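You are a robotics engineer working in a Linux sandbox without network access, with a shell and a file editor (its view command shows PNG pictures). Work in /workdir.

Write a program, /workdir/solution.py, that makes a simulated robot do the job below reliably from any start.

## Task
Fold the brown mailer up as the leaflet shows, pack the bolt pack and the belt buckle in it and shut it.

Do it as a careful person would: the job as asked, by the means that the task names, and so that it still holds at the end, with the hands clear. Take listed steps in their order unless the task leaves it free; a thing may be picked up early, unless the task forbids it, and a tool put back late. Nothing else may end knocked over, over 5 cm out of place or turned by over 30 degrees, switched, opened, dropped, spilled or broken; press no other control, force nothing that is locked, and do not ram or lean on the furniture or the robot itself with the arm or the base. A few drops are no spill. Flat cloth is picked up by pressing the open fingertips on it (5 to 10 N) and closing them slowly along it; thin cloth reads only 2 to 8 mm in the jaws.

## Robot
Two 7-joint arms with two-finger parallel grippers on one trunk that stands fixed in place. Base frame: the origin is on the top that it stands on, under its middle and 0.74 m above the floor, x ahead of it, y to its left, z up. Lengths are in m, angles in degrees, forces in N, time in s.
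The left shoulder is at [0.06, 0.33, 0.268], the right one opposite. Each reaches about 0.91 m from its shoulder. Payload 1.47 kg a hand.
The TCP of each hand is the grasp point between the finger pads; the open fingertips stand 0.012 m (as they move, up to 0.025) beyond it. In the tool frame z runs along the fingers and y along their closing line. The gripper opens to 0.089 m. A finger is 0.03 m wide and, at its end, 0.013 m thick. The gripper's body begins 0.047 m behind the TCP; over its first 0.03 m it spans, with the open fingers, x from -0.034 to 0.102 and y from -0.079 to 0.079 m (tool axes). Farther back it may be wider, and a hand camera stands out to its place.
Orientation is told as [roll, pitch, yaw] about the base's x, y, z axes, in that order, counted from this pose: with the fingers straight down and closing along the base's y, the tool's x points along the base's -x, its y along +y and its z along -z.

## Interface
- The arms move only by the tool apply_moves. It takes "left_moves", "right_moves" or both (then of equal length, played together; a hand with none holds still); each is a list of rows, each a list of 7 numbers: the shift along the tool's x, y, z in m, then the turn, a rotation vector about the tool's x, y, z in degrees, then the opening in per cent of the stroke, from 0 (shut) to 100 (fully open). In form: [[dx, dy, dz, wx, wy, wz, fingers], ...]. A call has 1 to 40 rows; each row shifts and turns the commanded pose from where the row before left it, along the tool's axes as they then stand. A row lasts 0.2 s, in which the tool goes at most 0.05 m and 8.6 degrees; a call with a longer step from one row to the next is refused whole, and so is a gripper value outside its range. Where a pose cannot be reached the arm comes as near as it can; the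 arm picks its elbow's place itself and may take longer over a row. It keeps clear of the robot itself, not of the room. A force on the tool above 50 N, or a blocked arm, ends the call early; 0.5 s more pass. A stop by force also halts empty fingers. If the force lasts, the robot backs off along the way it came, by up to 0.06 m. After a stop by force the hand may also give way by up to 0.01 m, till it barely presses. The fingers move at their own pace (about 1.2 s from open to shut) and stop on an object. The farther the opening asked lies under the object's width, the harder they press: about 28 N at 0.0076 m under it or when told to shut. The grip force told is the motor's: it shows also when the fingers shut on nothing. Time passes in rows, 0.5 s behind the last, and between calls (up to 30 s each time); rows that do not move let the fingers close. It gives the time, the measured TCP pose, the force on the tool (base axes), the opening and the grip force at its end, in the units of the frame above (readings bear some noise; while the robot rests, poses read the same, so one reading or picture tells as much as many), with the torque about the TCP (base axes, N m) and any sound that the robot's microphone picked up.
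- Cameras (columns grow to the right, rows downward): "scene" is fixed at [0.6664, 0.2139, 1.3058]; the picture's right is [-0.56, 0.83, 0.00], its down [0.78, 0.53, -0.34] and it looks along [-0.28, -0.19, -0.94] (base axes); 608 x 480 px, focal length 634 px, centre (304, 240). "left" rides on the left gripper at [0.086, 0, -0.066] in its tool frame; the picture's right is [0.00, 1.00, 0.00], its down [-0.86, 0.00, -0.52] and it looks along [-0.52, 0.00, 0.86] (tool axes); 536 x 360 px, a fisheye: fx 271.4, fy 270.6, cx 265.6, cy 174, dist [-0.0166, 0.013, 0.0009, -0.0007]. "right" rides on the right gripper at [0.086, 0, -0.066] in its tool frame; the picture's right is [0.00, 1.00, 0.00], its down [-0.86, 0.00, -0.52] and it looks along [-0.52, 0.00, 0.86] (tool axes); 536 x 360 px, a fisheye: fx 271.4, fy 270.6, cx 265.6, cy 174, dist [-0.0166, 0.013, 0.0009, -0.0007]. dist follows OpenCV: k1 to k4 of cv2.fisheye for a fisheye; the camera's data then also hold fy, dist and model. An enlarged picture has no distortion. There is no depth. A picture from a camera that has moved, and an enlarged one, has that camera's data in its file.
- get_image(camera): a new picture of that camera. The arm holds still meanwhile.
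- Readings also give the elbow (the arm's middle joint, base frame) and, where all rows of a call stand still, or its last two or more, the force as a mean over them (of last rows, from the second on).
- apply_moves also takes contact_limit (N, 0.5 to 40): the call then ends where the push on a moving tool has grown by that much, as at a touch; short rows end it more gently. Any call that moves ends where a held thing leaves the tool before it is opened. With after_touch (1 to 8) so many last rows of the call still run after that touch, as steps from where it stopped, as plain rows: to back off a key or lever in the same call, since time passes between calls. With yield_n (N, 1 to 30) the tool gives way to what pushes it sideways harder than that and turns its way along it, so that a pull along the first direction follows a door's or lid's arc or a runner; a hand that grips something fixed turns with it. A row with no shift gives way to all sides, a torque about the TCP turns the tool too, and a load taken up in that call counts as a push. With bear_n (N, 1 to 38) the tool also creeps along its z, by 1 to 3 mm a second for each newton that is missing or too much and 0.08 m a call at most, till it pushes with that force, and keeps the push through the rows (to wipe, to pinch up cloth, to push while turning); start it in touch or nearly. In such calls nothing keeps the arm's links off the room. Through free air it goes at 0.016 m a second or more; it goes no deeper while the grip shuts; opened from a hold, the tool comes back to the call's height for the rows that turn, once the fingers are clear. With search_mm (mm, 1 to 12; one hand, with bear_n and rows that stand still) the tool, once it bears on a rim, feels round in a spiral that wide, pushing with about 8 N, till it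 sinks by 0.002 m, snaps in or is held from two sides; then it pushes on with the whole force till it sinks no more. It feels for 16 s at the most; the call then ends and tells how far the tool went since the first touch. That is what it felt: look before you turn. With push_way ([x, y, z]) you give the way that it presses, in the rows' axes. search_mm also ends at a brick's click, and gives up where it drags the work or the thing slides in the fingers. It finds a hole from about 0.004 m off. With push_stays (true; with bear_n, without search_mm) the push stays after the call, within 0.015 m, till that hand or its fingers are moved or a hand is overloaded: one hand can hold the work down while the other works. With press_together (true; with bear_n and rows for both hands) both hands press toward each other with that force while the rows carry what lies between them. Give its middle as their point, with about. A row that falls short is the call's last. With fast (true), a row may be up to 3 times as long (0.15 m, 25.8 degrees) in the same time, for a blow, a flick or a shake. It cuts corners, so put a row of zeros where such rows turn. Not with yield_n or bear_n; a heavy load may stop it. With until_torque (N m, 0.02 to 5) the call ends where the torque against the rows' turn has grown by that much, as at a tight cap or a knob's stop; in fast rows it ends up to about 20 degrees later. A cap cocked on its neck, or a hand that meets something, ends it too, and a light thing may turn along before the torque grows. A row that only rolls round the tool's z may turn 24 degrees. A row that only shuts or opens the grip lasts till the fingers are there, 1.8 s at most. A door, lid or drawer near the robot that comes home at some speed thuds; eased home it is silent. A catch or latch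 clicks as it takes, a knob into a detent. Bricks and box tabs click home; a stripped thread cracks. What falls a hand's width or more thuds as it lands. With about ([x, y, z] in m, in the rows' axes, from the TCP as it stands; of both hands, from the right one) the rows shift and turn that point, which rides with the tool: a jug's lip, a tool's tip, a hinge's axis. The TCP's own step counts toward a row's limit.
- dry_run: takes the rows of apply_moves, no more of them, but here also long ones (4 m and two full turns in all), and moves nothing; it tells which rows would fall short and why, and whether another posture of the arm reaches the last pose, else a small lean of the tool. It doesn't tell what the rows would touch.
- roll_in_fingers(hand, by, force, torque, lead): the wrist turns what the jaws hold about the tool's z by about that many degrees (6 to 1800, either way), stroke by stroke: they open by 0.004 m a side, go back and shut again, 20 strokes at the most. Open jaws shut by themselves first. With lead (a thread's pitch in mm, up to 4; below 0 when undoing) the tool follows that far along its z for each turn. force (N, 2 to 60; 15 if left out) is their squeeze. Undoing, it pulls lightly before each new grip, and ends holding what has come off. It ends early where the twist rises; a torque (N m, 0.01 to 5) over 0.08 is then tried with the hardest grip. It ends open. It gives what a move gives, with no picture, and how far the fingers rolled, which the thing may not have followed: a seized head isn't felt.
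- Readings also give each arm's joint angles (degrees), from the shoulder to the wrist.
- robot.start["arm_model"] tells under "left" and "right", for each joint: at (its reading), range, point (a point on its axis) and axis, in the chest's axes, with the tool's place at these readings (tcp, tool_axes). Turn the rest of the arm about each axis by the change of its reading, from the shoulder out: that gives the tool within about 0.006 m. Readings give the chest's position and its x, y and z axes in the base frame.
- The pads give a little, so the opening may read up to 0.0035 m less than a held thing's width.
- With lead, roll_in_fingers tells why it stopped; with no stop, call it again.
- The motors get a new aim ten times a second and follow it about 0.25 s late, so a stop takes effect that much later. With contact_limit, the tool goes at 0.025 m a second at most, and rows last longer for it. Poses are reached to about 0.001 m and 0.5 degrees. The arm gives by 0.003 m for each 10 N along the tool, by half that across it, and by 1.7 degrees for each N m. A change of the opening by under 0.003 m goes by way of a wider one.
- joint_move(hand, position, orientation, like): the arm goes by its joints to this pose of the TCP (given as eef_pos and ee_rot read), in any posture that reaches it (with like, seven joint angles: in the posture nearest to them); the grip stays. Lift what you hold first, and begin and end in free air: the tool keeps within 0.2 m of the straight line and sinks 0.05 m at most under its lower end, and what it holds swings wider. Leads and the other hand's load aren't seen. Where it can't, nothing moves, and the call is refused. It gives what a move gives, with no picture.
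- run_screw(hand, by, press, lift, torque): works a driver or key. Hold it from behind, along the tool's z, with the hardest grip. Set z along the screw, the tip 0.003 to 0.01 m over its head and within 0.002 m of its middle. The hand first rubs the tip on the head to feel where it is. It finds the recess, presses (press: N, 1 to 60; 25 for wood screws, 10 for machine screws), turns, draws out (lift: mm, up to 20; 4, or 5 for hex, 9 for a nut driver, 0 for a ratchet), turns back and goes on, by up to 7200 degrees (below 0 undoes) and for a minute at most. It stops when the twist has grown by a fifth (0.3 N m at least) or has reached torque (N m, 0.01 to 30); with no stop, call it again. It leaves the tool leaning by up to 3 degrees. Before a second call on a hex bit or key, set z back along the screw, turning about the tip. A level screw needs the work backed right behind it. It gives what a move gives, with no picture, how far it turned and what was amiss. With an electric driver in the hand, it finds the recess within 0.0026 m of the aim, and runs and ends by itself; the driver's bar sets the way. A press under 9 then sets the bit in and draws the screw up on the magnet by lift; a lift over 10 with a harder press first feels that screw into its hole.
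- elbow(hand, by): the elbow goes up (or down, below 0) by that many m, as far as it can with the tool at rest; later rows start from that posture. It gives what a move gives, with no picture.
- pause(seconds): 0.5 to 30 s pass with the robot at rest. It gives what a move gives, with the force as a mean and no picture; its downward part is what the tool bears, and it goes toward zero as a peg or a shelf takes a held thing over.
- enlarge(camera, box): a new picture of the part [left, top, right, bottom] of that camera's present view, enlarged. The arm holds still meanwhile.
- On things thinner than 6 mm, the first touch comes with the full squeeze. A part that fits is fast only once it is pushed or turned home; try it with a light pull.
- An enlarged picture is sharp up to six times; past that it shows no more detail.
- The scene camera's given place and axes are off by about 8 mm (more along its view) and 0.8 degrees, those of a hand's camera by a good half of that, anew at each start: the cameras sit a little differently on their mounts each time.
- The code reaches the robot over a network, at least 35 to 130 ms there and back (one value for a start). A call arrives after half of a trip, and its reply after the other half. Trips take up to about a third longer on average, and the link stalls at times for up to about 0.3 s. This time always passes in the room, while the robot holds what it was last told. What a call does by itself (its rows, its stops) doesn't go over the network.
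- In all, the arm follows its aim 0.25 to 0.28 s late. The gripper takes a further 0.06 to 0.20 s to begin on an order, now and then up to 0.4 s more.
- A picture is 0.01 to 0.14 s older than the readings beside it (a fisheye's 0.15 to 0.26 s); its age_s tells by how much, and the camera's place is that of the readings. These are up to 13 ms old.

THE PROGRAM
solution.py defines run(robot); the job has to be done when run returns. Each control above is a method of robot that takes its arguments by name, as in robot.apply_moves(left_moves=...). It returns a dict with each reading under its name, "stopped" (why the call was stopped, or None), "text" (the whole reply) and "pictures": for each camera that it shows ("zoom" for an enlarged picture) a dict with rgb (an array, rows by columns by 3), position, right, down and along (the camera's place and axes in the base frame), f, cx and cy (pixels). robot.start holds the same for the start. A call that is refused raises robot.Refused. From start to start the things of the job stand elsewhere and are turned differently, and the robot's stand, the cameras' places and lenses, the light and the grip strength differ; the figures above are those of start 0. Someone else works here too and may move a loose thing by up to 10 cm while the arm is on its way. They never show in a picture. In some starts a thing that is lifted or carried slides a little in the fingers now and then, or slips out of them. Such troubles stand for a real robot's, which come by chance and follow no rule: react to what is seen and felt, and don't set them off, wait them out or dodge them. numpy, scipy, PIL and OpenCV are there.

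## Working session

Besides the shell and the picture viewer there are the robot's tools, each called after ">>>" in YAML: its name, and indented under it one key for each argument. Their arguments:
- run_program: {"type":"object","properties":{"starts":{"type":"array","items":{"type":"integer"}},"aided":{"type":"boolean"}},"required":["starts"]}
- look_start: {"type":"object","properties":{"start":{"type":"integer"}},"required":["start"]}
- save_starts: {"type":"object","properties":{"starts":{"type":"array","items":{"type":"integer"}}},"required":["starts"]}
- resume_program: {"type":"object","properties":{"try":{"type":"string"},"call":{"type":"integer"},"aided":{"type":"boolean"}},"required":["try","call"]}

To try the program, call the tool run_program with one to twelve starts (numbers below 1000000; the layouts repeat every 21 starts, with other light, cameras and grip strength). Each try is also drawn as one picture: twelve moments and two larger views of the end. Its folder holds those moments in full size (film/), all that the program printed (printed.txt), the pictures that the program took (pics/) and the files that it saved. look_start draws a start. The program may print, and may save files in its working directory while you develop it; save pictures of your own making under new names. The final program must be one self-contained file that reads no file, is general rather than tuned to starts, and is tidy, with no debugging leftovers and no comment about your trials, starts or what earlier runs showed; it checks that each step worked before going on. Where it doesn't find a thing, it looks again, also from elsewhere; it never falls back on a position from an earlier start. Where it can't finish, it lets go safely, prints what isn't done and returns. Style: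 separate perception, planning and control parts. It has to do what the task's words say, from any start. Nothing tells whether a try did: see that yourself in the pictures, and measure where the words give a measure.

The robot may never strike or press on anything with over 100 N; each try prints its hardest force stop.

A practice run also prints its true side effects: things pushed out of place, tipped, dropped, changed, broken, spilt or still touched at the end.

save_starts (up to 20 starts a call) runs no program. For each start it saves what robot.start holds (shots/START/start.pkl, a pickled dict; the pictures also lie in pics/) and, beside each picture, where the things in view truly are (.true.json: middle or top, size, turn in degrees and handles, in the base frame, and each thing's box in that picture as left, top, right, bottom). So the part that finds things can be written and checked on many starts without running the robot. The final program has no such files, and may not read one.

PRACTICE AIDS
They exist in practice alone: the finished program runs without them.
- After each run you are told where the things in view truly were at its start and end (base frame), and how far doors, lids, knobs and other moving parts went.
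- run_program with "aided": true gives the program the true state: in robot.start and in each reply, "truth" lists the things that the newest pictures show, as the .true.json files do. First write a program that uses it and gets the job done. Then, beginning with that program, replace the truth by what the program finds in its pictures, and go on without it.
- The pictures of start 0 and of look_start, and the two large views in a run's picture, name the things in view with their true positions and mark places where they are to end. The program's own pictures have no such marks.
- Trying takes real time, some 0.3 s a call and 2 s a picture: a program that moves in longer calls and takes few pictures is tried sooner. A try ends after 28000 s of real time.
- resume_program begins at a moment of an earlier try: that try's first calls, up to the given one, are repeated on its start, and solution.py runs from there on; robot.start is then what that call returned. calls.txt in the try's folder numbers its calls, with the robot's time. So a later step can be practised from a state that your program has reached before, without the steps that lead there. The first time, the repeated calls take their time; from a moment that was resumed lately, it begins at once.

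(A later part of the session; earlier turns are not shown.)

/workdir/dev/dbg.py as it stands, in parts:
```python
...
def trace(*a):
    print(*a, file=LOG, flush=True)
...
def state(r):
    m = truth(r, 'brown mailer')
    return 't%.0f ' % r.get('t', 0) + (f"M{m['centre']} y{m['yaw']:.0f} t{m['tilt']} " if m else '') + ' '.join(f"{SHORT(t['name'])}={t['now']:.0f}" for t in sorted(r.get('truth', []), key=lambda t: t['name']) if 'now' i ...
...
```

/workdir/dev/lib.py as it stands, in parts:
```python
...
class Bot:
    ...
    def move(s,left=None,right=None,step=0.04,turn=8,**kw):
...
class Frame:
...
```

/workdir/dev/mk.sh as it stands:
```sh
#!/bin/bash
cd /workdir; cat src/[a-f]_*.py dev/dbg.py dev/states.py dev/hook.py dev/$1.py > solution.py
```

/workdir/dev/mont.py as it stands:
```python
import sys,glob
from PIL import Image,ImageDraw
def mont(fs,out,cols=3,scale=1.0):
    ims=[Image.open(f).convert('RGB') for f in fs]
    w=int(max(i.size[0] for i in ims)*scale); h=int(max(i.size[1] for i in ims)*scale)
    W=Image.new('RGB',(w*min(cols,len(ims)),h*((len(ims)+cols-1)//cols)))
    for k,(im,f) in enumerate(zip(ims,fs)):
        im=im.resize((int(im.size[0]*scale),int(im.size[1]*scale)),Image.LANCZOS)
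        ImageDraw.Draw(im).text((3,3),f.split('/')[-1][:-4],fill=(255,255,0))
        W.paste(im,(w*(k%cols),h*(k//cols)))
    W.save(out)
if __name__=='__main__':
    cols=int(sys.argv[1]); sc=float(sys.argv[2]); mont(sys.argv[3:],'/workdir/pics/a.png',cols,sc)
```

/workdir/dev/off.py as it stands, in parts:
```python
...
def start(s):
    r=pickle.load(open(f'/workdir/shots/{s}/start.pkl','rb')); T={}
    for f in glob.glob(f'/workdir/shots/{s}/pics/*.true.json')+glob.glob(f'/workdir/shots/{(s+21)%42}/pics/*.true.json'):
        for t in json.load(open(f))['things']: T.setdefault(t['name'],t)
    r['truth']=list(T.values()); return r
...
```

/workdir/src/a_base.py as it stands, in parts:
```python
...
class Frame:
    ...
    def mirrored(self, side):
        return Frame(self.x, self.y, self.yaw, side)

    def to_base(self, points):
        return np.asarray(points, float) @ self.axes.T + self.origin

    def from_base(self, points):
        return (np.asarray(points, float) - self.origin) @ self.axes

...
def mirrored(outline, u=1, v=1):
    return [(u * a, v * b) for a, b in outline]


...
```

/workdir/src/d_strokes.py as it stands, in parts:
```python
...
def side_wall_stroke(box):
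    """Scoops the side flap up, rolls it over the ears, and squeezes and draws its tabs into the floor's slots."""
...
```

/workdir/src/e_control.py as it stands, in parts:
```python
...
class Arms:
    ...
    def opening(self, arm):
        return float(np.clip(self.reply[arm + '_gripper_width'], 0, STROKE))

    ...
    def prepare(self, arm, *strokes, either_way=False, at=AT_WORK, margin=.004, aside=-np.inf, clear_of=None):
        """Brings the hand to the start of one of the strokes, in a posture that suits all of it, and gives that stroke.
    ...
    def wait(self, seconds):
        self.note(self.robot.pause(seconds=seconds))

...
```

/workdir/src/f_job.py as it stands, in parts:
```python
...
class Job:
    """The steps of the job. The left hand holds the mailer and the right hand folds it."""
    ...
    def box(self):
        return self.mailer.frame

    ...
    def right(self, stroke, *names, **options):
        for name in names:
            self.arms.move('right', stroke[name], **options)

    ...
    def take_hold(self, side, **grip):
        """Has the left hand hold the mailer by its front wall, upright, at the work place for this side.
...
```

View /workdir/pics/a.png

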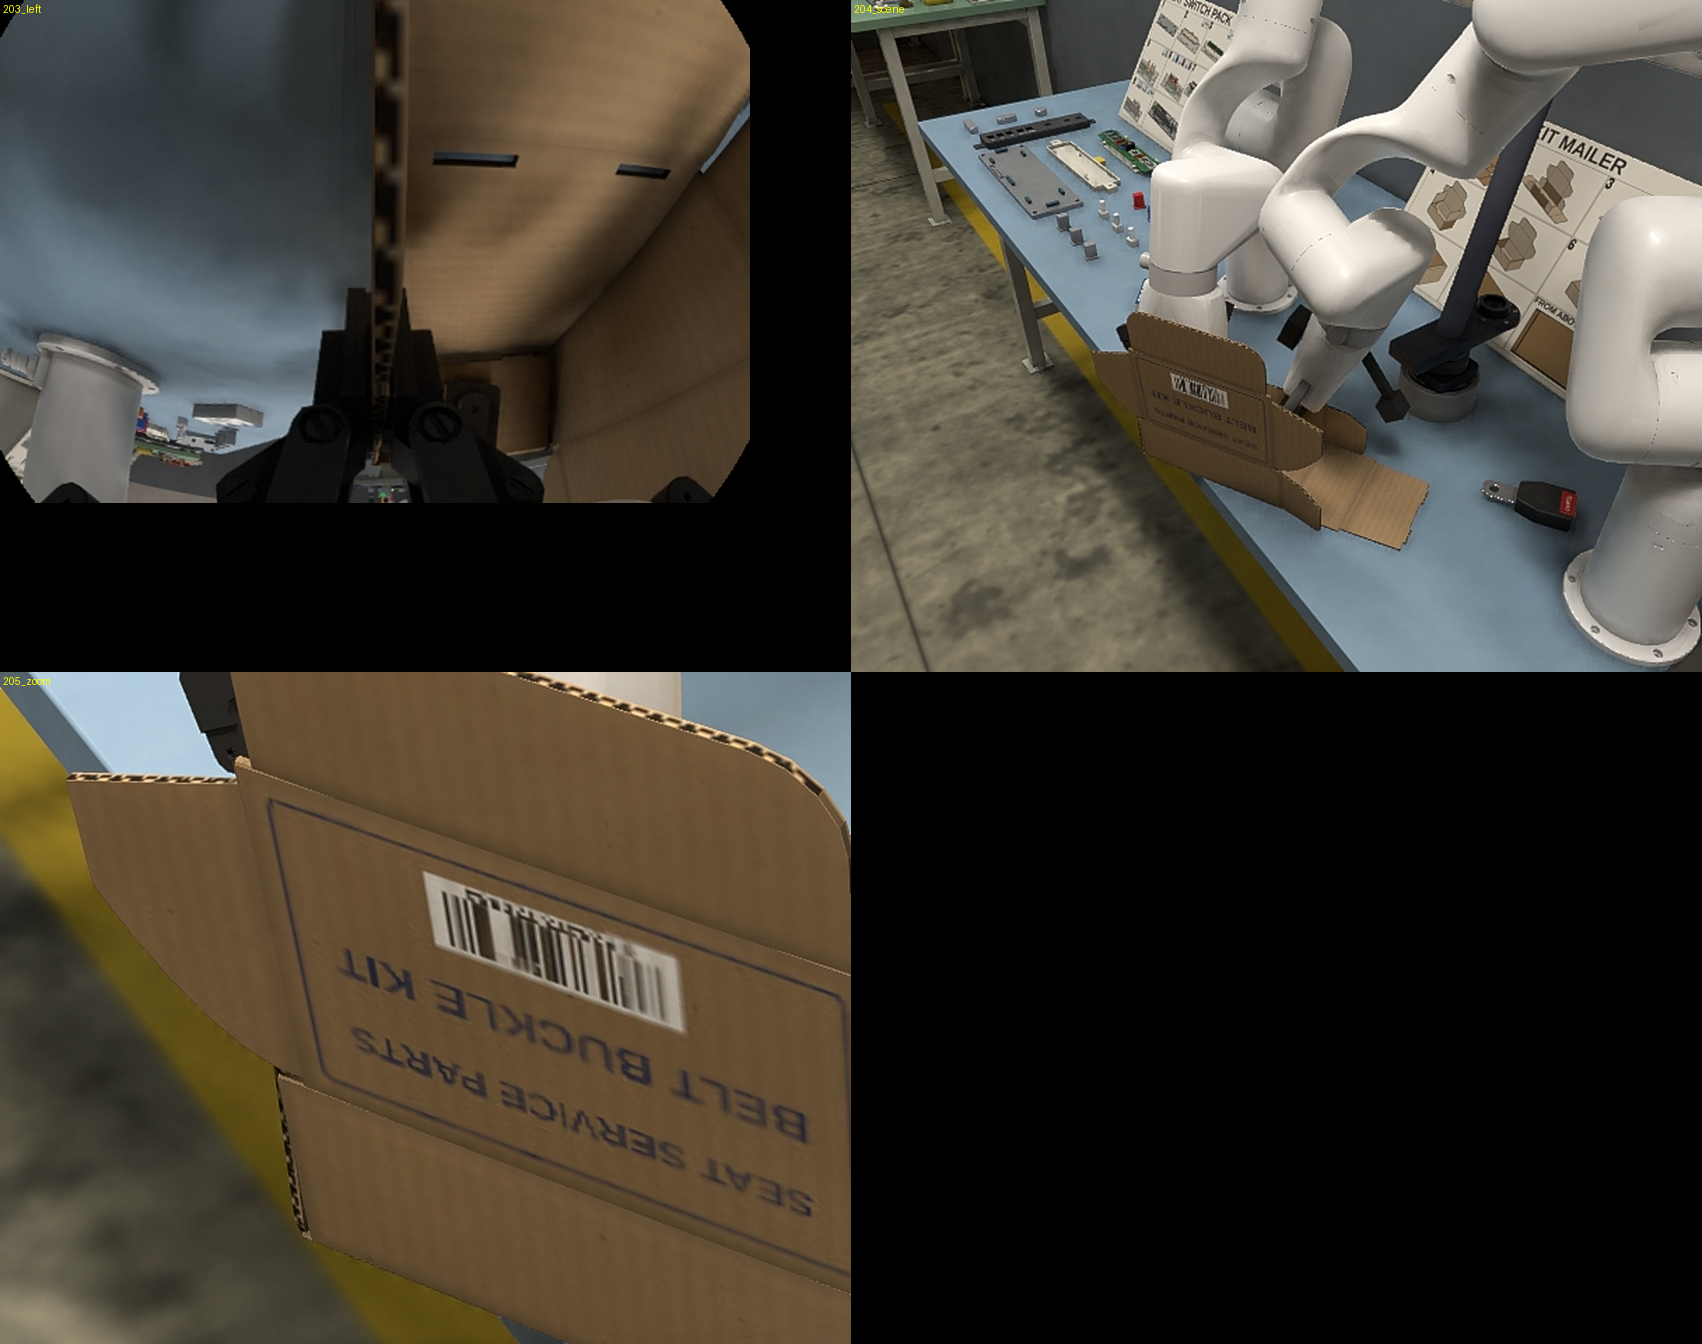

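```bash
cd /workdir && awk '$2>330 && $2<366' runs/048_start1/calls.txt | cut -c1-150; awk '$2>505 && $2<528' runs/048_start12/calls.txt | cut -c1-150; awk '$2>325' runs/049_start1/calls.txt | cut -c1-100 | head -20
```

```text
155 331.8 s joint_move
156 332.9 s pause
157 332.9 s get_image
158 334.7 s joint_move
159 339.1 s joint_move
160 340.5 s apply_moves
161 343.9 s apply_moves
162 348.4 s apply_moves
163 350.6 s apply_moves
164 352.2 s apply_moves
165 356.8 s pause
166 359.6 s apply_moves
167 362.0 s apply_moves
168 364.2 s apply_moves
229 507.9 s apply_moves
230 512.4 s apply_moves
231 514.5 s apply_moves
232 516.1 s apply_moves
233 520.7 s pause
234 523.2 s apply_moves
235 525.6 s apply_moves
236 527.8 s apply_moves
149 325.6 s apply_moves
150 328.0 s apply_moves
151 329.3 s joint_move
152 330.6 s joint_move
153 331.6 s pause
154 331.7 s get_image
155 334.3 s joint_move
156 335.3 s pause
157 335.4 s get_image
158 336.8 s joint_move
159 341.3 s joint_move
160 342.7 s apply_moves
161 346.1 s apply_moves
162 350.4 s apply_moves
163 352.6 s apply_moves
164 354.2 s apply_moves
165 358.8 s pause
166 361.6 s apply_moves
167 361.7 s get_image
168 361.8 s get_image
```

```bash
cd /workdir && cat > dev/e18.py <<'EOF'

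import os, random
VAR = {}
def roll_wall(self, side):
    self.take_hold(side)
    rnd = random.Random(os.urandom(8))
    du, dv = rnd.uniform(-.002, .002), rnd.uniform(-.004, .004)
    box0 = self.box.mirrored(side); o = box0.to_base((du, dv, 0)); box = Frame(o[0], o[1], box0.yaw, side)
    trace('offset', du, dv)
    stroke = self.arms.prepare('right', side_wall_stroke(box))
    self.right(stroke, 'approach', 'lift')
    self.right(stroke, 'bend', 'crease', step=.004)
    self.arms.wait(4)
    for i, hand in enumerate(stroke['roll']):
        self.arms.move('right', [hand], step=.006)
        r = self.arms.reply
        trace('   tcp', box.from_base(r['right_eef_pos']), 'aim', box.from_base(self.arms.aim['right'].p), r['right_grasp_force'], r['right_wrist_torque'])
        if self.arms.opening('right') > hand.width + .003:
            self.arms.robot.get_image(camera='right')
    self.arms.robot.get_image(camera='right')
    raise SystemExit
Job.roll_wall = roll_wall
_run = run
def run(robot):
    if robot.start['right_gripper_width'] > .02 or robot.start['right_eef_pos'][2] < .1:
        r = robot.start; trace(state(r), r['right_gripper_width'], r['right_ft_force'], r['right_eef_pos'], r['right_ee_rot'], r['right_grasp_force'], r['right_wrist_torque'])
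        robot.get_image(camera='right'); robot.get_image(camera='left')
        robot.enlarge(camera='right', box=[134, 150, 402, 330])
        return
    try: _run(robot)
    except SystemExit: pass
EOF
dev/mk.sh e18
```

```text
(no output)
```

>>> resume_program:
  try: "048_start1"
  call: 166
  aided: true

```text
start 1: the program ran to its end; ended at 362 s after 3 calls; force stops 0; side effects: kit box front is still touched; kit box right side is still touched; kit box right inner is still touched; picture: runs/050_start1/film.png
truly, at the start (base frame, m): brown mailer middle [0.176, -0.11, 0.002], turned 68.0 degrees; bolt pack middle [0.2, -0.4, 0.009], turned -128.0 degrees; brown mailer inside top [0.172, -0.108, 0.003], turned 68.0 degrees; belt buckle middle [0.044, 0.187, 0.011], turned 123.0 degrees; push rivet middle [0.01, -0.677, 0.017], turned -90.0 degrees; heater key middle [0.085, -0.685, 0.014], turned 78.0 degrees; push rivet middle [0.01, -0.633, 0.017], turned -90.0 degrees; switch slider middle [0.155, -0.685, 0.017], turned 90.0 degrees; fan key middle [0.085, -0.627, 0.014], turned 74.0 degrees; rivet block middle [0.01, -0.655, 0.009], turned 90.0 degrees; brown mailer right front ear middle [0.299, -0.035, 0.002], turned to -0.0 degrees (shut 90.0, open 0.0); switch slider middle [0.155, -0.627, 0.017], turned 96.0 degrees; memory key middle [0.23, -0.685, 0.014], turned 90.0 degrees; relay middle [0.085, -0.57, 0.008], turned 90.0 degrees; circuit board middle [0.0, -0.9, 0.021], turned 90.0 degrees; brown mailer right wall top middle [0.235, 0.039, 0.002], turned to 0.0 degrees (shut 90.0, open 0.0)
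truly, at the end (base frame, m): brown mailer middle [0.265, -0.068, 0.002], turned -61.0 degrees; bolt pack middle [0.2, -0.4, 0.009], turned -128.0 degrees; brown mailer inside top [0.268, -0.066, 0.003], turned -61.0 degrees; belt buckle middle [0.044, 0.187, 0.011], turned 123.0 degrees; brown mailer right wall top middle [0.308, -0.147, 0.064], turned to 98.4 degrees (shut 90.0, open 0.0); brown mailer right inner wall middle [0.301, -0.135, 0.034], turned to 62.0 degrees (shut 90.0, open 0.0); brown mailer right outer wall middle [0.31, -0.15, 0.033], turned to 89.5 degrees (shut 90.0, open 0.0); brown mailer right back ear middle [0.338, -0.131, 0.033], turned to 89.4 degrees (shut 90.0, open 0.0); brown mailer right front ear middle [0.28, -0.162, 0.032], turned to 89.5 degrees (shut 90.0, open 0.0); brown mailer front wall middle [0.215, -0.095, 0.033], turned to 89.9 degrees (shut 90.0, open 0.0); brown mailer left front ear middle [0.16, 0.006, 0.032], turned to 0.0 degrees (shut 90.0, open 0.0); brown mailer right lid wing middle [0.373, -0.129, 0.119], turned to 0.0 degrees (shut 90.0, open 0.0); brown mailer back wall middle [0.316, -0.04, 0.033], turned to 86.0 degrees (shut 90.0, open 0.0); brown mailer left outer wall middle [0.205, 0.042, 0.002], turned to 0.1 degrees (shut 90.0, open 0.0); brown mailer lid middle [0.323, -0.037, 0.119], turned to -0.9 degrees (shut 90.0, open 0.0); brown mailer left wall top middle [0.188, 0.072, 0.002], turned to 0.0 degrees (shut 90.0, open 0.0)
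truly, parts that move: brown mailer right front ear turns from 90 (shut) to 0 (open) degrees: -0 at the start, -0 to 92.1 on the way, 89.5 at the end; brown mailer right wall top turns from 90 (shut) to 0 (open) degrees: 0 at the start, 0 to 98.4 on the way, 98.4 at the end; brown mailer front wall turns from 90 (shut) to 0 (open) degrees: 89.6 at the start, 89.6 to 89.9 on the way, 89.9 at the end; brown mailer left front ear turns from 90 (shut) to 0 (open) degrees: 0 at the start, 0 to 0 on the way, 0 at the end; brown mailer left outer wall turns from 90 (shut) to 0 (open) degrees: 0.1 at the start, 0.1 to 0.1 on the way, 0.1 at the end; brown mailer back wall turns from 90 (shut) to 0 (open) degrees: 84.4 at the start, 82.7 to 86 on the way, 86 at the end; brown mailer left wall top turns from 90 (shut) to 0 (open) degrees: 0 at the start, 0 to 0 on the way, 0 at the end; brown mailer right lid wing turns from 90 (shut) to 0 (open) degrees: 0 at the start, 0 to 0 on the way, 0 at the end
```

```bash
cd /workdir; cat runs/050_start1/log.txt; ls runs/050_start1/pics; for s in 3 14 17; do echo == $s; awk '/STEP 15/{p=1} p' runs/048_start$s/log.txt | cut -c1-210 | head -48; done
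```

```text
t362 M[0.265, -0.068, 0.002] y-61 t0 bw=86 fw=90 rbe=90 rfe=90 riw=62 row=90 rwt=98 0.0442 [1.2, 1.6, 16.8] [0.3041, -0.1371, 0.0539] [-0.4, -12.0, 28.5] 17.1 [-0.31, -0.1, -0.29]
204_right.json
204_right.png
205_left.json
205_left.png
206_zoom.json
206_zoom.png
== 3
STEP 15 packing the belt buckle t706 
  t709 r prepare park<find_item [ 26 -17 -16 126  -5  70  12]
  t712 l prepare pictures<find_item [   2  -41   25  148   18   95 -133]
   fit p39 belt buckle 0.92 
 SEEN p39 belt buckle [ 0.1145  0.2318 21.9483] 0.0 err [ 0.5  1.8 -0.1] 
  t721 l prepare park<prepare_past [-48 -22  38 126  14  72 -17]
  t721 r prepare prepare_past<reach_item the right arm finds no way to its work
  t729 l prepare park<prepare_past [-48 -22  38 126  14  72 -17]
  t729 r prepare prepare_past<reach_item the right arm finds no way to its work
  t736 l prepare park<prepare_past [-48 -22  38 126  14  72 -17]
  t736 r prepare prepare_past<reach_item the right arm finds no way to its work
  t748 l prepare park<prepare_past [-36 -21  38 126  13  71  -5]
  t748 r prepare prepare_past<reach_item the right arm finds no way to its work
  t753 l prepare park<prepare_past [-36 -21  38 126  13  71  -5]
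  t753 r prepare prepare_past<reach_item the right arm finds no way to its work
  t756 l prepare park<prepare_past [-36 -21  38 126  13  71  -5]
  t756 r prepare prepare_past<reach_item the right arm finds no way to its work
  t775 r prepare park<prepare_past [ 26 -17 -16 126  -5  70  12]
  t790 l prepare<prepare_past  F[-1  1  1] w0.0738 M0.260,-0.073,-60  
  t790 l prepare prepare_past<reach_item [  50   18  -55  143 -155  -65   -5]
   fit p40 belt buckle 0.89 
  t792 l carry<pack  F[ 0 -1  0] w0.0738 M0.260,-0.073,-60  
  t793 l reach<carry  F[0 1 0] w0.0738 M0.260,-0.073,-60  the left arm did not get through: it fell short
TROUBLE Trouble('the left arm did not get through: it fell short')
  t796 r prepare pictures<find_mailer [ 19 -38  11 141  18  74 104]
   fit p41 mailer 0.94 
   fit p41 mailer 0.94 
 SEEN p41 [  0.2599  -0.072  -60.3049] err [-0.1  1.  -0.3] fw=90/? bw=85/? l=-37/-33 tf=65/61 rfe=90/? rbe=90/90 row=90/90 rwt=90/82 riw=90/98 lfe=90/? lbe=90/90 low=90/90 lwt=90/86 liw=90/94 llw=96/103 
STEP 15 packing the belt buckle t797 
  t800 r prepare park<find_item [ 17 -16  -9 126  -2  70   9]
  t818 l prepare pictures<find_item [   2  -41   25  148   18   95 -133]
   fit p42 belt buckle 0.93 
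 SEEN p42 belt buckle [ 0.1143  0.2321 22.3019] 0.0 err [0.3 2.1 0.3] 
  t826 l prepare park<prepare_past [-48 -22  38 127  14  71 -16]
  t826 r prepare prepare_past<reach_item the right arm finds no way to its work
  t831 l prepare park<prepare_past [-48 -22  38 127  14  71 -17]
  t831 r prepare prepare_past<reach_item the right arm finds no way to its work
  t836 l prepare park<prepare_past [-48 -22  38 127  14  71 -17]
  t836 r prepare prepare_past<reach_item the right arm finds no way to its work
  t846 l prepare park<prepare_past [-66 -29  52 126  23  74 -25]
  t846 r prepare prepare_past<reach_item the right arm finds no way to its work
  t850 l prepare park<prepare_past [-66 -29  52 126  23  74 -25]
  t850 r prepare prepare_past<reach_item the right arm finds no way to its work
  t854 l prepare park<prepare_past [-66 -29  52 126  23  74 -25]
  t854 r prepare prepare_past<reach_item the right arm finds no way to its work
  t873 r prepare park<prepare_past [ 17 -16  -9 126  -2  70  10]
  t887 l prepare prepare_past<reach_item [  51   18  -56  143 -154  -65   -6]
   fit p43 belt buckle 0.86 
== 14
STEP 15 packing the belt buckle t656 
  t658 r prepare park<find_item [-91  47 119 123 -40  86  42]
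  t660 l prepare pictures<find_item [  0 -56  -9 156  -8  79   9]
   fit p37 belt buckle 0.94 
 SEEN p37 belt buckle [ 0.2632  0.3764 87.0722] 0.0 err [0.2 0.4 0.1] 
  t664 r prepare park<prepare_past [-90  47 119 123 -40  86  42]
  t669 l prepare<prepare_past  F[1 0 0] w0.0739 M0.292,-0.071,-59  
  t669 l prepare prepare_past<reach_item [-32 -50  15 172  13  59  58]
TROUBLE Trouble('the belt buckle is no longer where it was')
  t673 r prepare pictures<find_mailer [-104   39  145  136  -13   71  129]
   fit p39 mailer 0.93 
   fit p39 mailer 0.93 
 SEEN p39 [  0.2923  -0.0715 -59.343 ] err [ 0.3 -0.5 -0.3] fw=90/89 bw=85/85 l=-32/-32 tf=59/61 rfe=90/90 rbe=90/90 row=90/90 rwt=90/92 riw=90/88 lfe=90/? lbe=90/? low=90/? lwt=90/92 liw=90/? llw=105/103 
STEP 15 packing the belt buckle t674 
  t677 r prepare park<find_item [-90  48 119 123 -41  86  43]
  t680 l prepare pictures<find_item [-40 -26  43 136   3  84  96]
   fit p40 belt buckle 0.93 
 SEEN p40 belt buckle [ 0.2637  0.3767 86.6483] 0.0 err [ 0.7  0.7 -0.4] 
  t684 r prepare park<prepare_past [-90  48 119 123 -41  86  43]
  t688 l prepare prepare_past<reach_item [-32 -51  15 172  14  58  57]
TROUBLE Trouble('the belt buckle is no longer where it was')
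  t692 r prepare pictures<find_mailer [-103   40  144  136  -14   72  129]
   fit p42 mailer 0.93 
   fit p42 mailer 0.93 
 SEEN p42 [  0.2922  -0.0715 -59.3558] err [ 0.2 -0.5 -0.4] fw=90/89 bw=85/85 l=-32/-32 tf=59/61 rfe=90/90 rbe=90/90 row=90/90 rwt=90/92 riw=90/88 lfe=90/? lbe=90/? low=90/? lwt=90/92 liw=90/? llw=105/103 
STEP 15 packing the belt buckle t694 
  t697 r prepare park<find_item [-88  50 119 122 -42  88  44]
  t700 l prepare pictures<find_item [  1 -56 -10 156  -8  79  10]
   fit p43 belt buckle 0.94 
 SEEN p43 belt buckle [ 0.2631  0.3763 86.9154] 0.0 err [ 0.1  0.3 -0.1] 
  t704 r prepare park<prepare_past [-88  50 119 122 -42  88  44]
  t708 l prepare prepare_past<reach_item [-32 -51  15 172  14  58  57]
TROUBLE Trouble('the belt buckle is no longer where it was')
== 17
STEP 15 packing the belt buckle t684 
  t686 r prepare park<find_item [-102   36  123  124  -30   79   33]
  t689 l prepare pictures<find_item [-54 -53  49 145  18  93  80]
   fit p38 belt buckle 0.90 
 SEEN p38 belt buckle [  0.1907   0.3732 315.9009] 0.0 err [ 0.7 -0.8 -0.1] 
  t700 l prepare park<prepare_past [-35 -20  37 126  13  72  -4]
  t700 r prepare prepare_past<reach_item the right arm finds no way to its work
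  t708 l prepare park<prepare_past [-35 -20  37 126  13  72  -4]
  t708 r prepare prepare_past<reach_item the right arm finds no way to its work
  t716 l prepare park<prepare_past [-35 -20  37 126  13  72  -4]
  t716 r prepare prepare_past<reach_item the right arm finds no way to its work
  t731 l prepare park<prepare_past [-35 -20  37 126  13  72  -4]
  t731 r prepare prepare_past<reach_item the right arm finds no way to its work
  t740 l prepare park<prepare_past [-35 -20  37 126  13  72  -4]
  t740 r prepare prepare_past<reach_item the right arm finds no way to its work
  t748 l prepare park<prepare_past [-35 -20  37 126  13  72  -4]
  t748 r prepare prepare_past<reach_item the right arm finds no way to its work
  t764 r prepare park<prepare_past [-100   36  122  124  -31   79   34]
  t773 l prepare<prepare_past  F[0 0 1] w0.0739 M0.290,-0.034,-60  
  t773 l prepare prepare_past<reach_item [  99   45 -136  162 -144  -59   69]
   fit p39 belt buckle 0.95 
  t776 l carry<pack  F[0 0 1] w0.0739 M0.290,-0.034,-60  
  t778 l reach<carry  F[0 1 0] w0.0739 M0.290,-0.034,-60  
  t780 l carry<pack  F[ 0 -1  0] w0.0459 buckle[0.189, 0.373, 0.011]y-44t0 M0.290,-0.034,-60  
   STOP stopped in row 15 (left hand): the held thing left the tool; the commanded pose is now the measured one
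  t783 l carry<pack  F[0 0 0] w0.0000 buckle[0.237, 0.315, 0.011]y-19t0 M0.290,-0.034,-60  the left arm did not get through: stopped in row 15 (left hand): the held thing left the tool; the commanded pose is no
TROUBLE Trouble('the left arm did not get through: stopped in row 15 (left hand): the held thing left the tool; the commanded pose is now the measured one')
  t785 l withdraw<recover  F[ 0 -1  0] w0.0350 M0.290,-0.034,-60  
  t787 l withdraw<recover  F[-1 -1  0] w0.0350 M0.290,-0.034,-60  
  t790 r prepare pictures<find_mailer [-100   36  145  135  -12   69  133]
   fit p40 mailer 0.94 
   fit p40 mailer 0.94 
 SEEN p40 [  0.2893  -0.0339 -60.1889] err [-0.7  0.1 -0.2] fw=90/? bw=85/? l=-31/-32 tf=60/61 rfe=90/90 rbe=90/90 row=90/90 rwt=90/92 riw=90/87 lfe=90/? lbe=90/90 low=90/90 lwt=90/92 liw=90/? llw=104/103 
STEP 15 packing the belt buckle t791 
  t794 r prepare park<find_item [-90  48 119 123 -40  86  43]
  t799 l prepare pictures<find_item [ 128   51 -133  145   17   92   82]
   fit p41 belt buckle 0.88 
 SEEN p41 belt buckle [  0.2372   0.315  341.3782] 0.0 err [ 0.2 -0.   0.4] 
  t806 l prepare park<prepare_past [ 31 -20 -31 126 -11  72   5]
  t814 r prepare<prepare_past  F[0 0 0] w0.0735 M0.290,-0.034,-60  
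  t814 r prepare prepare_past<reach_item [ 41  61  62  64 -52  80 113]
   fit p42 belt buckle 0.92 
  t816 r carry<pack  F[0 0 0] w0.0735 M0.290,-0.034,-60  
  t818 r reach<carry  F[0 0 0] w0.0735 M0.290,-0.034,-60  
  t821 r carry<pack  F[1 0 0] w0.0458 buckle[0.237, 0.314, 0.011]y-19t0 M0.290,-0.034,-60  
  t828 r carry<pack  F[-1  0 -1] w0.0458 buckle[0.208, 0.199, 0.095]y124t0 M0.290,-0.034,-60  the right arm did not get through: it fell short
TROUBLE Trouble('the right arm did not get through: it fell short')
  t829 r recover<run  F[ 0  0 -2] w0.0458 buckle[0.208, 0.199, 0.094]y124t0 M0.290,-0.034,-60  the right arm did not get through: it fell short
```

```bash
cd /workdir && python dev/mont.py 2 1.5 runs/050_start1/pics/204_right.png runs/049_start1/pics/202_right.png runs/050_start1/pics/206_zoom.png runs/050_start1/pics/205_left.png
```

```text
(no output)
```

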